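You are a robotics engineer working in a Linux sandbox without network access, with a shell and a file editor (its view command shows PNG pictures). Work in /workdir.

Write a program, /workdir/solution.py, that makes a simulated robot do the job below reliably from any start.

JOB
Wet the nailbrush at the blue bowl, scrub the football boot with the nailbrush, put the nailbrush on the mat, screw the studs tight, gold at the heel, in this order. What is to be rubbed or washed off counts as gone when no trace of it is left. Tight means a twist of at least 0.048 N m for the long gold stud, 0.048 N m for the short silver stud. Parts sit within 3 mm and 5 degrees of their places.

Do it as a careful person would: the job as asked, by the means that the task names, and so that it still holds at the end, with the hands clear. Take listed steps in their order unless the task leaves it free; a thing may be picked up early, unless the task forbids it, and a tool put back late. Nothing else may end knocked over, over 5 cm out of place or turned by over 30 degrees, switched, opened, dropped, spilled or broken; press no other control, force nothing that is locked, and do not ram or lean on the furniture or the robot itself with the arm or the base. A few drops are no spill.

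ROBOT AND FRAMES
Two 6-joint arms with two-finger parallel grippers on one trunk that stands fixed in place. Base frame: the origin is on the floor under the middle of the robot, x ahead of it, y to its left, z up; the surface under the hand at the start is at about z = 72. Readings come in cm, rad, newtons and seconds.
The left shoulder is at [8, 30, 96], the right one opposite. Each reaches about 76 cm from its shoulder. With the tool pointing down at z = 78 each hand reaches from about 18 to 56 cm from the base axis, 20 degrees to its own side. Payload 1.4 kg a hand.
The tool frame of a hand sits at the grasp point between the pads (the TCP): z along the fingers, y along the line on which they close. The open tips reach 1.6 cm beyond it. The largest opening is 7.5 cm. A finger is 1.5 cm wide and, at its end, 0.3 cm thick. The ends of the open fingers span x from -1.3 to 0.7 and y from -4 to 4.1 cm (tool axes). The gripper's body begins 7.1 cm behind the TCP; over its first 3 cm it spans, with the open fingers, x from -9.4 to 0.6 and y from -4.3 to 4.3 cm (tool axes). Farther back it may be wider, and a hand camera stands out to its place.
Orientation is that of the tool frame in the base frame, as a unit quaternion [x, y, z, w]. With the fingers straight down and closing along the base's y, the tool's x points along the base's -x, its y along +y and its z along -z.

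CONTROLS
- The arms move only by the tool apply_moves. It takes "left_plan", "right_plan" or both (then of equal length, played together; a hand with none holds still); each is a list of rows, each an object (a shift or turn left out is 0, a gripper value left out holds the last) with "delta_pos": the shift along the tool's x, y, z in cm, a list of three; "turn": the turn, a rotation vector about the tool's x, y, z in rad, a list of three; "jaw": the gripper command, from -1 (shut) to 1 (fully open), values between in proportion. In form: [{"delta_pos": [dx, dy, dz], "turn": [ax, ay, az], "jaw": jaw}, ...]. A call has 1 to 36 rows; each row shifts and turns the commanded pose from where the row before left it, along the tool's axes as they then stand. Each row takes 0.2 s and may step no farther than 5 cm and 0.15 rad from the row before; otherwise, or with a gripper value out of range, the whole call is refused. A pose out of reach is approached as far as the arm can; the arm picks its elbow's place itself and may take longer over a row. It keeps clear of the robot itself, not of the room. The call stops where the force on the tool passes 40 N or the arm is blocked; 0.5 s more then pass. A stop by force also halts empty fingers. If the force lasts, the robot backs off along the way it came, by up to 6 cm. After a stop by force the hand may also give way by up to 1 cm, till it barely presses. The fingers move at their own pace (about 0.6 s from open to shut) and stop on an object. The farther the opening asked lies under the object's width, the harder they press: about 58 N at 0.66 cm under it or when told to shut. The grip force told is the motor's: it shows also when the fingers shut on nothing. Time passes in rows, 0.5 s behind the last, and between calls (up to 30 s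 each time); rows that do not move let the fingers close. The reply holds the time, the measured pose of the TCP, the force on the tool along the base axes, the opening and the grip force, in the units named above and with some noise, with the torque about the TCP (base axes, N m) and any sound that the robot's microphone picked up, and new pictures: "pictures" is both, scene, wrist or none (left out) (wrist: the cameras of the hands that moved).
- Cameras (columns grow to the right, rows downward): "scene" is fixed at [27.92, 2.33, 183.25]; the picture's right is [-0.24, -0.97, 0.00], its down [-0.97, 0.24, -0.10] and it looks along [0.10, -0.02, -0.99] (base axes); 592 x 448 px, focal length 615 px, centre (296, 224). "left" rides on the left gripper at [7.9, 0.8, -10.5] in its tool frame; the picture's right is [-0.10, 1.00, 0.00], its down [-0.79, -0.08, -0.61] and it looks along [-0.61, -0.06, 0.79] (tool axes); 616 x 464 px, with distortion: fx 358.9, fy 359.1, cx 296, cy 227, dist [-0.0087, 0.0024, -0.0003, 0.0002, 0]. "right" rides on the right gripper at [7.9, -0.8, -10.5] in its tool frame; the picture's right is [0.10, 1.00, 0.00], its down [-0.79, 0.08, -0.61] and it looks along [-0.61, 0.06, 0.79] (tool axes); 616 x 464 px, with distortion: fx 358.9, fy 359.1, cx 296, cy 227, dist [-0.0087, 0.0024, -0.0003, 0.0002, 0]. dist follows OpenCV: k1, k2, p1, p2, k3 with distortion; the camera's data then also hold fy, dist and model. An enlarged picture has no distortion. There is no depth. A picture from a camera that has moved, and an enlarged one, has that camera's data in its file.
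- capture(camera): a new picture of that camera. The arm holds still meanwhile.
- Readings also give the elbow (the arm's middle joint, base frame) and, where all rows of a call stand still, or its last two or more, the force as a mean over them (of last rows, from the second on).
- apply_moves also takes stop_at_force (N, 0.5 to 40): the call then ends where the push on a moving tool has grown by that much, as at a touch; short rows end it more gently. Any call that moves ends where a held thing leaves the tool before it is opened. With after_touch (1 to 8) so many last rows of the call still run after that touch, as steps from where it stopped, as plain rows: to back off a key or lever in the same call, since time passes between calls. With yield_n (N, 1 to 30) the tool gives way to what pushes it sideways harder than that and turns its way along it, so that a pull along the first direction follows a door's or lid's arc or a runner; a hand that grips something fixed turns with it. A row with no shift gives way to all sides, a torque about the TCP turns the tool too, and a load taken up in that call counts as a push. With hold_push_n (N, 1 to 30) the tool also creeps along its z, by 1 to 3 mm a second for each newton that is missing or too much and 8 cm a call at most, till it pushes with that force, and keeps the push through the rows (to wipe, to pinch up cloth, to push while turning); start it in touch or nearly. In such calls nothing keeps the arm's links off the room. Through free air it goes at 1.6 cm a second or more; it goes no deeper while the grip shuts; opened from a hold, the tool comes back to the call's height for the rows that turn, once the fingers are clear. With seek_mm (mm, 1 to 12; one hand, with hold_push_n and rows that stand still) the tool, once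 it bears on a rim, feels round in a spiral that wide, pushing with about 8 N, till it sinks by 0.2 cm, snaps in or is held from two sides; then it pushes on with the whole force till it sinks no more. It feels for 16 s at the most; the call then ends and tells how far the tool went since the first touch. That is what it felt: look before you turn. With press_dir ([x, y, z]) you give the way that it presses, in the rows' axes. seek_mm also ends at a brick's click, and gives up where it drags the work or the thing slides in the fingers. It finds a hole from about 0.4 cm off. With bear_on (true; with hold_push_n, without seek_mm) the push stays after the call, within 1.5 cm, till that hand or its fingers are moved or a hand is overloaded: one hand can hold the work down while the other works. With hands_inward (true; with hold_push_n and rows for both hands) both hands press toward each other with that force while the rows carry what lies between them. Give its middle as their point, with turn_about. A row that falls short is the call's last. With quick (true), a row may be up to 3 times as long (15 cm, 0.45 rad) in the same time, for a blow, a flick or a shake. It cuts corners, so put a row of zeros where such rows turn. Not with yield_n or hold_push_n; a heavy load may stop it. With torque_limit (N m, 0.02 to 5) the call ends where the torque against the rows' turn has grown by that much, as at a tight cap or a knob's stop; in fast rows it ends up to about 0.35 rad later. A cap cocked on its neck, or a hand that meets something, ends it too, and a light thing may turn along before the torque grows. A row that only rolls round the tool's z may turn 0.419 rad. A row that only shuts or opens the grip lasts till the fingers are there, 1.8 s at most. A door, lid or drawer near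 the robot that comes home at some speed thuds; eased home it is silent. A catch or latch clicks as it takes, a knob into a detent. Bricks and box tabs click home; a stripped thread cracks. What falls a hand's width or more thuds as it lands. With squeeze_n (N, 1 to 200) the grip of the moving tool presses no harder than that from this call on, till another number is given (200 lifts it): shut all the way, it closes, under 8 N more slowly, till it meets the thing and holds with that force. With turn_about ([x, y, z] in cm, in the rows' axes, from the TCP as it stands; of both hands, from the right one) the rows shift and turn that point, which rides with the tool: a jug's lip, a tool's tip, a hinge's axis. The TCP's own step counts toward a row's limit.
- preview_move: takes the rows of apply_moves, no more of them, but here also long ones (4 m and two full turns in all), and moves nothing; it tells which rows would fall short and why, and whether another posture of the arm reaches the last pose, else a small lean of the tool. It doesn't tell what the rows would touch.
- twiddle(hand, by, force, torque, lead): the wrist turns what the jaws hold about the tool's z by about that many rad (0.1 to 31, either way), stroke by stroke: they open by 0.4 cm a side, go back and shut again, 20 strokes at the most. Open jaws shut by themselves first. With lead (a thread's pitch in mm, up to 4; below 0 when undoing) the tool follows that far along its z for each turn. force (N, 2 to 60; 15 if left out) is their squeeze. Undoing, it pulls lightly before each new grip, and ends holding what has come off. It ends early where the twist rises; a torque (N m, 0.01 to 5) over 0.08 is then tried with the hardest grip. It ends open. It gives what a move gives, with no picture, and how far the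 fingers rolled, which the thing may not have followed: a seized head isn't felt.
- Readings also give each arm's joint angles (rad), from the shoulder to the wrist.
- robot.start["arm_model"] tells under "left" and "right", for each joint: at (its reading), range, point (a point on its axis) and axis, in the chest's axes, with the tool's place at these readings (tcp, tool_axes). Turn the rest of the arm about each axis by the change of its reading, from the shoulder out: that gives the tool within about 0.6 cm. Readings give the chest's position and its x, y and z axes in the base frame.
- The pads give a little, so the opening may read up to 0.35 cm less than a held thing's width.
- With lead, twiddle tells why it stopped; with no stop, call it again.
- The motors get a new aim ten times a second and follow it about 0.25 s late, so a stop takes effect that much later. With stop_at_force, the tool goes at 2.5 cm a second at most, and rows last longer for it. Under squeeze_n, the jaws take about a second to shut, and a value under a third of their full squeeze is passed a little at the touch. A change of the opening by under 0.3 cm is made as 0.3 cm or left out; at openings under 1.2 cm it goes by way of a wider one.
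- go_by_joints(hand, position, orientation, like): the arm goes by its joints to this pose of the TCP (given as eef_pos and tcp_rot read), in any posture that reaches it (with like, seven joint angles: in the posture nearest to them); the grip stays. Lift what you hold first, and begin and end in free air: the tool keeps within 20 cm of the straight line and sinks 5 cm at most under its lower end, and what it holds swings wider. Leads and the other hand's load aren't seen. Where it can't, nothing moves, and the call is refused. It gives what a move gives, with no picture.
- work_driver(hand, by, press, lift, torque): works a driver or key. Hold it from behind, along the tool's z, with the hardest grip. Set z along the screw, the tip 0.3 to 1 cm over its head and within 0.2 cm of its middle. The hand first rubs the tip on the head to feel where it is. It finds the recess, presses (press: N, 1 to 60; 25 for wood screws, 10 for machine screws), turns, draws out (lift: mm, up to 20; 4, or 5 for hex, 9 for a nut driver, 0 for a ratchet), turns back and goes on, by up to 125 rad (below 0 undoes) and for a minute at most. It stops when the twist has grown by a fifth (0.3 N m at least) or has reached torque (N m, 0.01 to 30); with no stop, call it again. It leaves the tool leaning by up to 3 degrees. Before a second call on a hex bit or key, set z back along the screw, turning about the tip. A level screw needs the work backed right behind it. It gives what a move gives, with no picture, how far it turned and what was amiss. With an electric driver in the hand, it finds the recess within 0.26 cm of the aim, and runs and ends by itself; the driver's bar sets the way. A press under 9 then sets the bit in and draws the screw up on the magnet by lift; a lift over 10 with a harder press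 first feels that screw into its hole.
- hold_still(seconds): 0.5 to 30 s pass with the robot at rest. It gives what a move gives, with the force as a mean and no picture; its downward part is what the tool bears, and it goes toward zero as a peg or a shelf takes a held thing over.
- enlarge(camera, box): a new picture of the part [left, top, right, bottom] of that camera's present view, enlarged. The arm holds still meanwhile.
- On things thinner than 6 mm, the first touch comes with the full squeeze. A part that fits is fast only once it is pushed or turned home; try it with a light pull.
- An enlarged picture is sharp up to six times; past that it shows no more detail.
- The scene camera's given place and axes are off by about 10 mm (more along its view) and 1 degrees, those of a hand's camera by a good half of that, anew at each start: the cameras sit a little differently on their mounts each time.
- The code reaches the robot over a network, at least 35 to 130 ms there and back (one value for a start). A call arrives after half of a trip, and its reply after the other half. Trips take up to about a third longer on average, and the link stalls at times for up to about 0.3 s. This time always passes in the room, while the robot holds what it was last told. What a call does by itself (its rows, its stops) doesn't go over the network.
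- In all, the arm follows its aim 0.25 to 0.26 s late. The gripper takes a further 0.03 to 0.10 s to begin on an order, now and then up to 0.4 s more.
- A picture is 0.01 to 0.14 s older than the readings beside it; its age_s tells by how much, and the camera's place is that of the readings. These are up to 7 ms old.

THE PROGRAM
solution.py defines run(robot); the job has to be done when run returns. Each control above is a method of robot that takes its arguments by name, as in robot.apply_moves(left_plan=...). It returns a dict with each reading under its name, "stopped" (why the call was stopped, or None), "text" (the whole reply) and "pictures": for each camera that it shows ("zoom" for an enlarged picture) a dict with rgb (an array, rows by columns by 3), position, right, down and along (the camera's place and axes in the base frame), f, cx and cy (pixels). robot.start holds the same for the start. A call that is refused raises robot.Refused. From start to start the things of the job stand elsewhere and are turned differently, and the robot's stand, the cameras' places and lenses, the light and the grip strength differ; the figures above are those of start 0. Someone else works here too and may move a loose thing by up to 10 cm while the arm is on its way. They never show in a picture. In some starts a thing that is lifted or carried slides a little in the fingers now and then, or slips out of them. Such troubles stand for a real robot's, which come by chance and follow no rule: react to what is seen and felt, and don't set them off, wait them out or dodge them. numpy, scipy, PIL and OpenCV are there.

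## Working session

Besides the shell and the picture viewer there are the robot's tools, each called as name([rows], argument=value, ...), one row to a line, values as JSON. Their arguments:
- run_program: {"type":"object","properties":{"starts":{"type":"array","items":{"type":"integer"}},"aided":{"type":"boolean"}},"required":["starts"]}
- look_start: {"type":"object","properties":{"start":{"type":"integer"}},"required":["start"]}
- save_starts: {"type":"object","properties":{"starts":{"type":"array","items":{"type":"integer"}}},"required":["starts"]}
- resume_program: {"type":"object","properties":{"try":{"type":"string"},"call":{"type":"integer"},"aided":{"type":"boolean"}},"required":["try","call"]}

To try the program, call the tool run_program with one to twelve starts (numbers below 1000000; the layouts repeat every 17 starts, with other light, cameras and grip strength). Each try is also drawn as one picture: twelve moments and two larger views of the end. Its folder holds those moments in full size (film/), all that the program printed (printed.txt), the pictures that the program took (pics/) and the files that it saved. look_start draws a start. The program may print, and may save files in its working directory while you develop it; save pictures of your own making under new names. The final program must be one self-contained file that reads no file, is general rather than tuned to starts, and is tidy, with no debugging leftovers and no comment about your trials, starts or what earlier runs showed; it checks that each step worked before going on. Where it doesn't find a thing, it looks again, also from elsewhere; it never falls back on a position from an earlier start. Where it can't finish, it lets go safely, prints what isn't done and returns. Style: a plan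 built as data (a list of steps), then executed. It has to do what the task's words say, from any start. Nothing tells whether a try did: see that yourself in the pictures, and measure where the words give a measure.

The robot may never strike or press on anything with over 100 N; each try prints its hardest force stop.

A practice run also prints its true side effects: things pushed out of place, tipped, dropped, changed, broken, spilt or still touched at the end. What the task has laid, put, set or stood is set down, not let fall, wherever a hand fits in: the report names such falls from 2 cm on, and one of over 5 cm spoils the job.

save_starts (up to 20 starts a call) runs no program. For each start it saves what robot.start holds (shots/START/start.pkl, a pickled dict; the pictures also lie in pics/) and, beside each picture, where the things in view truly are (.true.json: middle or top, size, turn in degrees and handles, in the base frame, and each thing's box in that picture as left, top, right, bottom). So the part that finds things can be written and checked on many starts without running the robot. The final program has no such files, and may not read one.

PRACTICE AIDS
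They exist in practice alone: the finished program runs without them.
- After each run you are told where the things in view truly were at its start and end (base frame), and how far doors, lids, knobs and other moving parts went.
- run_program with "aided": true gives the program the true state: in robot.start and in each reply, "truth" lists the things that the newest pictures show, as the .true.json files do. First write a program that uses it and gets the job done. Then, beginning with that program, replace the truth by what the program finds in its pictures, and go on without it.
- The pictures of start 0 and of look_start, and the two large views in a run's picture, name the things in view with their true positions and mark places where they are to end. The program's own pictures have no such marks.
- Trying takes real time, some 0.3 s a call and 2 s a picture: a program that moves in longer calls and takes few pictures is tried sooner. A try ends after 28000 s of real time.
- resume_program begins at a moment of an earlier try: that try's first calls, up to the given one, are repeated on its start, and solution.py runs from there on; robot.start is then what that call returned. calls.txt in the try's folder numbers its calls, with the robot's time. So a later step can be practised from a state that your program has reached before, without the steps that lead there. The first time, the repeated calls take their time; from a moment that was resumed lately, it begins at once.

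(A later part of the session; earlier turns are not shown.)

View /workdir/v/a.png

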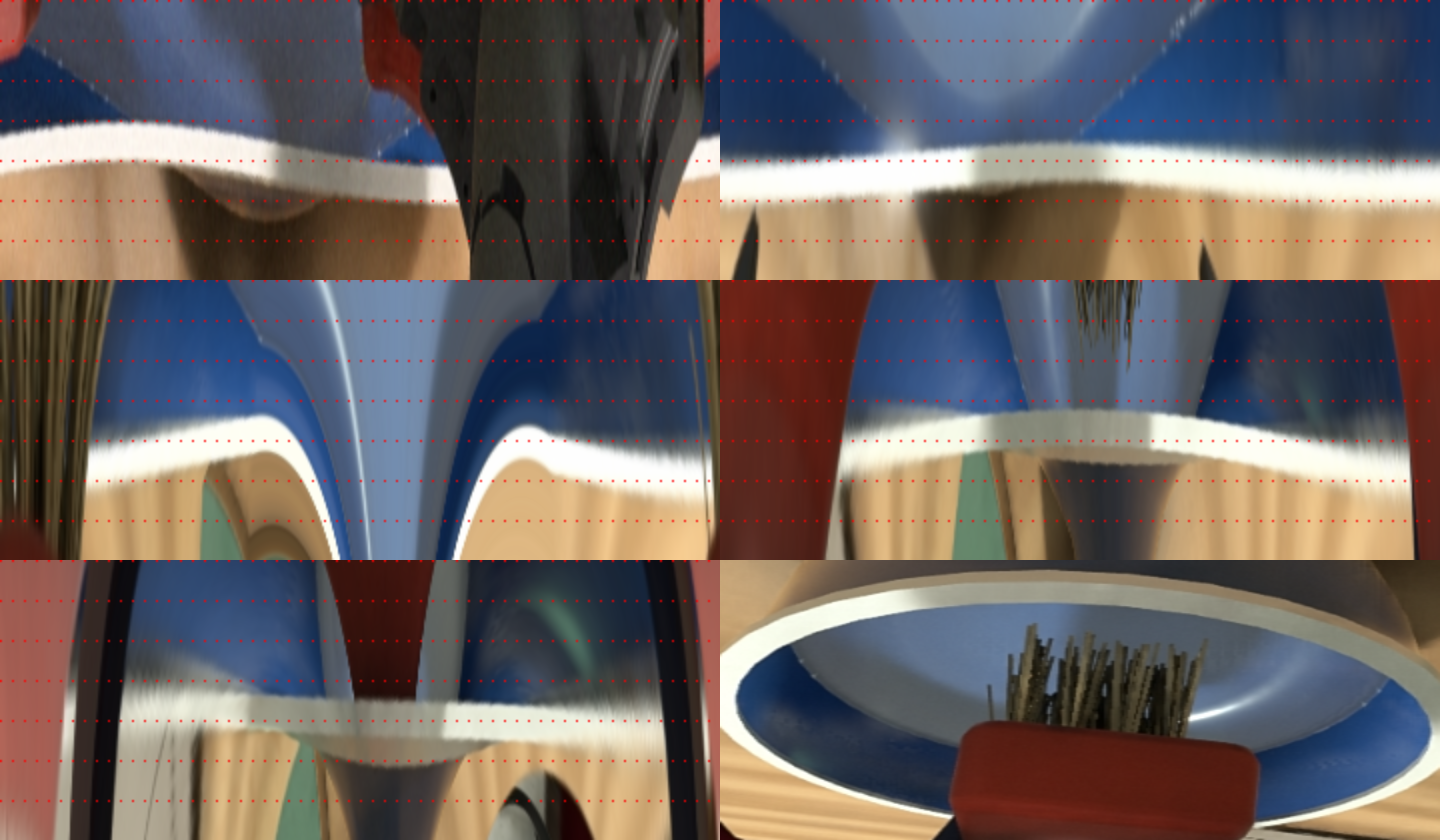

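```bash
cd /workdir; ls; ls src bak | head -80; wc -l src/p*.py
```

```text
bak
layouts.pkl
pics
runs
sheet.py
shots
solution.py
src
start0
v
bak:
src016

src:
__pycache__
dev.py
exp.py
kin0.py
lib0.py
off.py
p1_core.py
p2_arm.py
p3_boot.py
p4_stud.py
p5_space.py
p6_things.py
p7_wash.py
p8_fit.py
  221 src/p1_core.py
  269 src/p2_arm.py
  123 src/p3_boot.py
  260 src/p4_stud.py
  160 src/p5_space.py
  103 src/p6_things.py
  397 src/p7_wash.py
   56 src/p8_fit.py
 1589 total
```

```bash
cd /workdir; cat src/p1_core.py src/p2_arm.py
```

```text
import copy
import heapq
import itertools

import cv2
import numpy as np
from scipy import ndimage
from scipy.optimize import least_squares
from scipy.spatial.transform import Rotation

UP = np.array([0.0, 0.0, 1.0])
DEG = np.pi / 180


class Trouble(Exception):
    """A step could not be done."""


# ---------------------------------------------------------------- geometry

def unit(v):
    v = np.asarray(v, float)
    return v / np.linalg.norm(v, axis=-1, keepdims=True)


def wrap(angle, period=2 * np.pi):
    return (angle + period / 2) % period - period / 2


def spin(axis, angle):
    """Rotation matrices about one unit axis, for one angle or an array of them."""
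    x, y, z = axis
    k = np.array([[0, -z, y], [z, 0, -x], [-y, x, 0]], float)
    a = np.asarray(angle, float)[..., None, None]
    return np.eye(3) + np.sin(a) * k + (1 - np.cos(a)) * (k @ k)


def from_vector(v):
    return Rotation.from_rotvec(v).as_matrix()


def to_vector(R):
    return Rotation.from_matrix(R).as_rotvec()


def attitude(yaw, lean):
    """Tool axes with a level closing line; lean > 0 points the fingers toward yaw, camera underneath."""
    return spin(UP, yaw) @ spin((0, -1, 0), lean) @ np.diag([-1.0, 1.0, -1.0])


def heading(v):
    return np.arctan2(v[..., 1], v[..., 0])


def level(yaw):
    yaw = np.asarray(yaw, float)
    return np.stack([np.cos(yaw), np.sin(yaw), 0 * yaw], -1)


def between(a, b, step=4.0, turn=0.13, about=(0, 0, 0)):
    """Poses after a up to b; the tool point `about` goes in a straight line."""
    (p0, R0), (p1, R1) = a, b
    s0, s1 = p0 + R0 @ about, p1 + R1 @ about
    v = to_vector(R0.T @ R1)
    n = max(1, int(np.ceil(max(np.linalg.norm(s1 - s0) / step, np.linalg.norm(v) / turn))))
    t = np.arange(1, n + 1)[:, None] / n
    R = R0 @ from_vector(t * v)
    return list(zip(s0 + t * (s1 - s0) - R @ about, R))


def stack(poses):
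    return np.array([p for p, _ in poses]), np.array([R for _, R in poses])


def hidden(points, eye, solid):
    """Which points a convex solid (plane normals, offsets) hides from the eye."""
    normals, offsets = solid
    outside, rate = points @ normals.T - offsets, (eye - points) @ normals.T
    t = -outside / np.where(abs(rate) < 1e-9, 1e-9, rate)
    return np.where(rate < 0, t, 0).max(1).clip(0) < np.where(rate >= 0, t, 1).min(1).clip(None, 1)


def block(pose, low, high):
    """A box as a convex solid."""
    normals = np.vstack([pose[1].T, -pose[1].T])
    return normals, normals @ pose[0] + np.r_[high, -np.asarray(low)]


# ---------------------------------------------------------------- cameras

class View:
    """A picture with the pose and lens of its camera, and the solids that hide parts of it."""

    def __init__(self, picture, pose=None, solids=()):
        self.rgb, self.solids = picture["rgb"], list(solids)
        self.focal = np.array([picture["f"], picture.get("fy", picture["f"])])
        self.centre = np.array([picture["cx"], picture["cy"]])
        self.dist = np.array(picture.get("dist", np.zeros(5)), float)
        u, _, vt = np.linalg.svd(np.array([picture[k] for k in ("right", "down", "along")], float).T)
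        self.p, self.R = pose or (np.array(picture["position"], float), u @ vt)
        self.size = np.array(self.rgb.shape[1::-1])

    def _bend(self, xy):
        r2 = np.minimum((xy ** 2).sum(-1, keepdims=True), 2.0)
        return 1 + self.dist[0] * r2 + self.dist[1] * r2 ** 2

    def pixels(self, points):
        d = (np.asarray(points, float) - self.p) @ self.R
        xy = d[..., :2] / np.maximum(d[..., 2:], 0.1)
        return xy * self._bend(xy) * self.focal + self.centre

    def slopes(self, pixels):
        xy = (np.asarray(pixels, float) - self.centre) / self.focal
        return xy / self._bend(xy)

    def rays(self, pixels):
        xy = self.slopes(pixels)
        return unit(np.concatenate([xy, np.ones_like(xy[..., :1])], -1)) @ self.R.T

    def on_plane(self, pixels, z):
        d = self.rays(pixels)
        return self.p + d * (z - self.p[2]) / np.minimum(d[..., 2:], -1e-3)

    def inside(self, pixels, border=0):
        return ((pixels >= border) & (pixels <= self.size - 1 - border)).all(-1)

    def shows(self, points, solids=()):
        keep = self.inside(self.pixels(points), 3) & ((points - self.p) @ self.R[:, 2] > 1)
        for solid in (*self.solids, *solids):
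            keep[keep] = ~hidden(points[keep], self.p, solid)
        return keep

    def colours(self, points, grain):
        """Colours at a sheet of points that lie `grain` cm apart."""
        blur = np.clip(0.4 * grain * self.focal[0] / np.linalg.norm(points.mean((0, 1)) - self.p), 0.5, 2.5)
        at = self.pixels(points).astype(np.float32)
        return cv2.remap(cv2.GaussianBlur(self.rgb.astype(np.float32), (0, 0), blur), at[..., 0], at[..., 1],
                         cv2.INTER_LINEAR, borderMode=cv2.BORDER_REPLICATE)

    def scale(self, point):
        """Pixels per cm at a point."""
        return self.focal[0] / ((point - self.p) @ self.R[:, 2])


# ---------------------------------------------------------------- arm kinematics

class Chain:
    """Nominal kinematics: a swivel, three parallel joints and a two-axis wrist."""

    def __init__(self, model, chest):
        self.index = [i for i, (lo, hi) in enumerate(model["range"]) if hi > lo]
        self.home = np.array(model["at"])[self.index]
        self.range = np.array(model["range"])[self.index]
        self.points = np.array(model["point"])[self.index] + chest
        self.axes = unit(np.array(model["axis"])[self.index])
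        self.tcp = np.array(model["tcp"]) + chest
        u, _, vt = np.linalg.svd(np.array(model["tool_axes"]).T)
        self.tool = u @ vt
        P, A = self.points, self.axes
        self.wrist = P[4] + A[4] * ((P[5] - P[4]) @ A[4])
        self.out = np.cross(A[1], UP)

    def forward(self, q):
        """TCP, tool axes, joint points and joint axes; q may hold many postures."""
        q = np.asarray(q, float)
        R, t = np.eye(3), np.zeros(3)
        points, axes = [], []
        for i, (point, axis) in enumerate(zip(self.points, self.axes)):
            place = R @ point + t
            R = R @ spin(axis, q[..., i] - self.home[i])
            t = place - R @ point
            points.append(place + 0 * t)
            axes.append(R @ axis)
        return R @ self.tcp + t, R @ self.tool, np.stack(points, -2), np.stack(axes, -2)

    def jacobian(self, q, about=(0, 0, 0)):
        p, R, points, axes = self.forward(q)
        return np.vstack([np.cross(axes, p + R @ about - points).T, axes.T])

    def inverse(self, p, R):
        """Joint angles with the elbow up; NaN where the pose is out of reach."""
        P, A = self.points, self.axes

        def flat(v):
            return v @ self.out + 1j * v[..., 2]

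        def swept(axis, a, b):
            return np.arctan2(np.cross(a, b) @ axis, (a * b).sum(-1) - (a @ axis) * (b @ axis))

        wrist = p + R @ (self.tool.T @ (self.wrist - self.tcp))
        swivel = swept(A[0], self.wrist - P[0], wrist - P[0])
        back = spin(A[0], -swivel)
        rest = back @ R @ self.tool.T
        roll_axis = rest @ A[5]
        side = np.cross(A[4], A[5]) @ A[1]
        yaw = (np.arcsin(np.clip(roll_axis @ A[1], -1, 1)) - np.arcsin(A[5] @ A[1])) * np.sign(side)
        yawed = spin(A[4], yaw)
        pitch = swept(A[1], yawed @ A[5], roll_axis)
        pitched = spin(A[1], pitch)
        roll = swept(A[5], A[4], np.swapaxes(pitched @ yawed, -1, -2) @ rest @ A[4])
        wrist = (back @ (wrist - P[0])[..., None])[..., 0] + P[0]
        span = flat(wrist - pitched @ (self.wrist - P[3]) - P[1])
        upper, fore = flat(P[2] - P[1]), flat(P[3] - P[2])
        cosine = (abs(span) ** 2 - abs(upper) ** 2 - abs(fore) ** 2) / (2 * abs(upper) * abs(fore))
        fold = np.where(abs(cosine) < 1, np.arccos(np.clip(cosine, -1, 1)), np.nan)
        elbow = fold + np.angle(fore / upper)
        shoulder = np.angle((upper + fore * np.exp(-1j * elbow)) * np.conj(span))
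        return self.home + np.stack([swivel, shoulder, elbow, wrap(pitch - shoulder - elbow), yaw, roll], -1)

    def margin(self, q):
        """How far (rad) a posture is from the joints' ends and from the stretched elbow."""
        P = self.points
        straight = self.home[2] - np.arccos(unit(P[2] - P[1]) @ unit(P[3] - P[2]))
        room = np.minimum(q - self.range[:, 0], self.range[:, 1] - q) - [0, 0, 0, 0, 0.15, 0]
        return np.nan_to_num(np.minimum(room.min(-1), (q[..., 2] - straight - 0.2) / 2), nan=-1.0)

    def shoulder_load(self, q):
        """Rough gravity torque (N m) at the shoulder."""
        _, _, P, A = self.forward(q)
        lever = ((P - P[..., 1:2, :]) * np.cross(A[..., 1:2, :], UP)).sum(-1)
        return 0.098 * (1.1 * lever[..., 2] + 0.5 * lever[..., 3] + 1.4 * lever[..., 5])


# ---------------------------------------------------------------- one soft arm with its camera

TIP = np.array([0.55, 0.0, 1.5])          # fingertip corner that the hand camera sees, tool frame
TIP_HALF = 0.13                           # from the pad to the middle of that corner
FULL_OPENING = 7.5
BACKLASH = np.array([0.17, 0.06, 0.04, 0.04, 0.1, 0.08]) * DEG
STICKING = np.array([2.2, 3.0, 3.0, 3.0, 2.5, 2.5]) * 1e-3
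# Unknowns of the calibration: joint zeros, foot shift, camera shift, camera turn, sag, backlash.
SPREAD = np.r_[[0.04] * 6, [2.0] * 3, [0.8] * 3, [0.012] * 3, 0.0005, [0.0008] * 6]


def hand_solids(pose, opening):
    """The palm and the fingers as convex solids, for what they hide from a camera."""
    solids = [block(pose, (-9.6, -6, -12), (0.8, 6, -5.0))]
    for side in (-1, 1):
        normals = np.array([[0, -side, 0], [0, side, 0.42], [0, 0, 1], [1, 0, 0.03], [-1, 0, 0.7], [0, 0, -1]])
        offsets = np.array([0.03 - opening / 2, opening / 2 + 1.1, 1.68, 0.72, 2.1, 5.1])
        normals = normals @ pose[1].T
        solids.append((normals, offsets + normals @ pose[0]))
    return solids


class Arm:
    """Moves the true fingertips through true poses, in spite of friction and wrong joint zeros."""

    def __init__(self, robot, side):
        self.robot, self.side = robot, side
        start = robot.start
        self.chain = Chain(start["arm_model"][side], np.array(start["chest position"]))
        self.base = self.chain.points[0]
        self.error = np.zeros(len(SPREAD))
        self.friction = np.array([[5.0, 2.4, 18.0, 13.0, 11.0, 11.0], [5.0, 2.2, 14.0, 13.0, 11.0, 11.0]]) * 1e-3
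        self.sense = np.zeros(6)
        self.sightings = []
        self.tips = self.held = None
        self.jaw = 1.0
        self.q = self.chain.home
        self._read(start)
        self.aim = self.q.copy()
        view = View(start["pictures"][side])
        p, R = self.chain.forward(self.q)[:2]
        self.mount = R.T @ (view.p - p), R.T @ view.R
        self.lens = view
        self.brightest = np.zeros(view.rgb.shape[:2], np.uint8)

    # -- model

    def _read(self, reply):
        self.reply = reply
        q = np.array(reply[self.side + "_joint angles"])[self.chain.index]
        J = self.chain.jacobian(q)[:3]
        miss = np.array(reply[self.side + "_eef_pos"]) - self.chain.forward(q)[0]
        q = q + J.T @ np.linalg.solve(J @ J.T + 500 * np.eye(3), miss)
        self.moved, self.q = q - self.q, q
        self.opening = reply[self.side + "_opening"]
        self.force = np.array(reply.get(self.side + "_mean force", reply[self.side + "_contact_force"]))
        return reply

    def _bias(self, q, sense, error):
        bias = error[:6] - (BACKLASH + error[16:]) * sense + 0 * q
        bias[..., 1] += error[15] * (self.chain.shoulder_load(q) - 8)
        return bias

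    def pose_at(self, q, sense=0.0, error=None):
        error = self.error if error is None else error
        p, R = self.chain.forward(q + self._bias(q, sense, error))[:2]
        return p + error[6:9], R

    def pose(self):
        return self.pose_at(self.q, self.sense)

    def joints(self, p, R):
        """Motor angles that put the true tool at a pose (backlash aside)."""
        q = self.chain.inverse(p - self.error[6:9], R)
        return q - self._bias(q, 0.0, self.error)

    def camera(self, pose=None, error=None):
        """Pose of the hand camera for a pose of the tool; in the tool's own frame without one."""
        error = self.error if error is None else error
        p, R = pose or (np.zeros(3), np.eye(3))
        return p + R @ (self.mount[0] + error[9:12]), R @ self.mount[1] @ from_vector(error[12:15])

    def calibrate(self):
        """Fit the arm's and the camera's errors to all landmarks seen so far and to the fingertips."""
        seen = self.sightings[-24:] + self.sightings[:-24][:12]
        q, sense = np.array([s[0] for s in seen]), np.array([s[1] for s in seen])

        def slopes(points, p, R):
            d = (points - p) @ R
            return (d[:, :2] / d[:, 2:]).ravel()

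        whiten = []
        for (_, _, points, _, noise), p, R in zip(seen, *self.camera(self.pose_at(q, sense))):
            here = slopes(points, p, R)
            play = [slopes(points, p + d, R) - here for d in 0.035 * np.eye(3)]
            play += [slopes(points, p, from_vector(d) @ R) - here for d in 0.0015 * np.eye(3)]
            spread = np.array(play).T @ np.array(play) + noise ** 2 * np.eye(len(here))
            whiten.append(np.linalg.inv(np.linalg.cholesky(spread)))
        tips = TIP + np.outer([-1, 1], [0, FULL_OPENING / 2 + TIP_HALF, 0])

        def misfit(x):
            error = x * SPREAD
            cameras = zip(*self.camera(self.pose_at(q, sense, error), error))
            parts = [w @ (slopes(s[2], *c) - s[3].ravel()) for w, s, c in zip(whiten, seen, cameras)]
            if self.tips is not None:
                parts.append((slopes(tips, *self.camera(None, error)) - self.tips.ravel()) / 0.0005)
            return np.concatenate(parts + [x])

        fit = least_squares(misfit, self.error / SPREAD, loss="soft_l1", f_scale=2.5, max_nfev=15)
        self.error = fit.x * SPREAD
        return float(np.sqrt(np.mean(fit.fun ** 2)))

    # -- pictures

    def view(self, picture):
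        return View(picture, self.camera(self.pose()), hand_solids(self.pose(), self.opening))

    def solids(self):
        """Boxes round the hand and the links, for what they hide from the scene camera."""
        pose, joints = self.pose(), self.chain.forward(self.q)[2]
        solids = [block(pose, (-9.6, -6, -19), (1, 6, 1.7)), block(pose, (0, -2.5, -14), (10, 2.5, -9))]
        for a, b in zip(joints[1:4], joints[2:5]):
            R = Rotation.align_vectors([unit(b - a)], [UP])[0].as_matrix()
            solids.append(block((a, R), (-5, -5, -4), (5, 5, np.linalg.norm(b - a) + 4)))
        return solids

    def in_view(self, points):
        """Which points of the tool frame the hand camera shows, with room to spare."""
        self.lens.p, self.lens.R = self.camera()
        rows, columns = np.mgrid[:self.lens.size[1]:8, :self.lens.size[0]:8]
        far = self.lens.p + 30 * self.lens.rays(np.stack([columns.ravel(), rows.ravel()], -1))
        solids = hand_solids((np.zeros(3), np.eye(3)), self.opening) + ([self.held.solid()] if self.held else [])
        free = ndimage.binary_erosion(self.lens.shows(far, solids).reshape(rows.shape), iterations=2)
        at = np.clip(np.round(self.lens.pixels(points) / 8).astype(int), 0, np.array(free.shape[::-1]) - 1)
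        return free[at[..., 1], at[..., 0]]

    def look(self):
        view = self.view(self.robot.capture(camera=self.side)["pictures"][self.side])
        if self.opening > FULL_OPENING - 0.1:
            self.brightest = np.maximum(self.brightest, view.rgb.max(2))
        if self.held:
            view.solids.append(self.load().solid())
        return view

    def load(self):
        return self.held.carried(self.pose())

    def zoom(self, point, width):
        """An enlarged picture about `width` cm wide around a point."""
        self.lens.p, self.lens.R = self.camera(self.pose())
        size = self.lens.size
        half = size / 2 * np.clip(width * self.lens.scale(point) / size[0], 1 / 6, 1.0)
        middle = np.clip(self.lens.pixels(point), half, size - half)
        box = [float(v) for v in np.r_[middle - half, middle + half]]
        return self.view(self.robot.enlarge(camera=self.side, box=box)["pictures"]["zoom"])

    # -- motion

    def _drag(self, q, sense):
        """How far the aim has to lead each joint to keep it moving."""
        drag = np.where(sense < 0, self.friction[0], self.friction[1]) * sense
        drag[..., 1] *= np.maximum(self.chain.shoulder_load(q), 3.0)
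        return drag

    def _rows(self, aims, jaws):
        rows, last = [], self.chain.forward(self.aim)[:2]
        for pose, jaw in zip(zip(*self.chain.forward(np.array(aims))[:2]), jaws):
            for p, R in between(last, pose, 4.9, 0.148):
                rows.append({"delta_pos": (last[1].T @ (p - last[0])).tolist(),
                             "turn": to_vector(last[1].T @ R).tolist(), "jaw": float(jaw)})
                last = p, R
        return rows

    def send(self, aims, jaws=None, **options):
        """Play motor aims, one to a row; True if they ran to the end."""
        jaws = [self.jaw] * len(aims) if jaws is None else jaws
        rows = self._rows(aims, jaws)
        self.aim, self.jaw = np.array(aims[-1]), jaws[-1]
        for first in range(0, len(rows), 36):
            reply = self._read(self.robot.apply_moves(**{self.side + "_plan": rows[first:first + 36]}, **options))
            if reply["stopped"]:
                self.aim = self.q + 0.5 * self._drag(self.q, self.sense)
                return False
        ahead = (self.aim - self.q) / (0.6 * self._drag(self.q, np.ones(6)))
        self.sense = np.where(abs(self.moved) > 0.001, np.clip(ahead, -1, 1), self.sense)
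        return True

    def aims(self, path):
        """Motor aims that lead the joints through a row of postures."""
        if not (self.chain.margin(path) > -0.02).all():
            raise Trouble(f"the {self.side} arm cannot reach there")
        lash = BACKLASH + self.error[16:]
        sense, last, aims = self.sense, self.q - lash * self.sense, []
        for q in path:
            sense = np.clip(sense + (q - last) / 0.002, -1, 1)
            aims.append(q + lash * sense + self._drag(q, sense))
            last = q
        return list(np.clip(aims, self.chain.range[:, 0] + 0.003, self.chain.range[:, 1] - 0.003))

    def follow(self, poses, rest=1, jaws=None, **options):
        aims = self.aims(self.joints(*stack(poses)))
        return self.send(aims + aims[-1:] * rest, jaws and list(jaws) + jaws[-1:] * rest, **options)

    def line(self, pose, step=4.0, turn=0.13, about=(0, 0, 0), **options):
        return self.follow(between(self.pose(), pose, step, turn, about), **options)

    def set_opening(self, width, rest=2, **options):
        self.jaw = float(np.clip(2 * width / FULL_OPENING - 1, -1, 1))
        return self.send([self.aim] * rest, **options)

    def resync(self):
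        """Make the robot's aim and the one kept here the same again; in free air only."""
        p, R = self.chain.forward(self.aim)[:2]
        like = np.zeros(7)
        like[self.chain.index] = self.aim
        self._read(self.robot.go_by_joints(hand=self.side, position=p.tolist(), like=like.tolist(),
                                           orientation=Rotation.from_matrix(R).as_quat().tolist()))

    def back_off(self):
        """Get free after a stop: a little up, then in step with the robot again."""
        self.aim = self.q.copy()
        p, R = self.pose()
        for shift in (3 * UP, -3 * R[:, 2]):
            if self.chain.margin(self.joints(p + shift, R)) > 0:
                self.line((p + shift, R), step=1.5)
                break
        self.aim = self.q.copy()
        self.resync()

    def nudge(self, miss, about, weight):
        """A small correction by as few joints as will do, since each of them sticks and slips."""
        A, b = weight @ self.chain.jacobian(self.q, about), weight @ miss
        best = (b @ b * 0.8, np.zeros(6))
        doubt = STICKING + 0.5 * BACKLASH
        for used in itertools.product((False, True), repeat=6):
            used, step = np.array(used), np.zeros(6)
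            if used.any():
                B = A[:, used]
                step[used] = np.linalg.solve(B.T @ B + 2 * np.eye(used.sum()), B.T @ b)
                cost = ((A @ step - b) ** 2).sum() + 0.3 * ((B * doubt[used]) ** 2).sum()
                best = min(best, (cost, step), key=lambda c: c[0])
        step = best[1]
        if not step.any():
            return False
        sense = np.where(step != 0, np.sign(step), self.sense)
        lead = self._drag(self.q, sense)
        stuck = (sense * (self.aim - self.q) > 0.6 * abs(lead)) & (abs(self.moved) < 0.0007)
        lead = np.where(stuck, sense * np.maximum(abs(lead), abs(self.aim - self.q)), lead)
        step = step + (BACKLASH + self.error[16:]) * (sense - self.sense)
        self.send([self.q + np.where(step != 0, step + lead, 0.2 * lead)] * 2)
        return True

    def relax(self, rest=1, **options):
        """Take the lead off the joints, so that they do not creep on."""
        return self.send([self.q + 0.2 * self._drag(self.q, self.sense)] * rest, **options)

    def settle(self, pose, about=(0, 0, 0), within=(0.1, 0.1, 0.1), axes=np.eye(3), tries=6):
        """Bring the tool point `about` to its place in a pose, within tolerances along the given axes."""
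        weight = np.zeros((6, 6))
        weight[:3, :3], weight[3:, 3:] = (axes * (0.1 / np.array(within))).T, np.diag([2.5, 2.5, 2.0])
        for attempt in range(tries + 1):
            p, R = self.pose()
            miss = np.r_[pose[0] - p + (pose[1] - R) @ about, to_vector(pose[1] @ R.T)]
            if abs(weight @ miss).max() < 0.1:
                return True
            if attempt == tries or not self.nudge(miss, about, weight):
                return False
```

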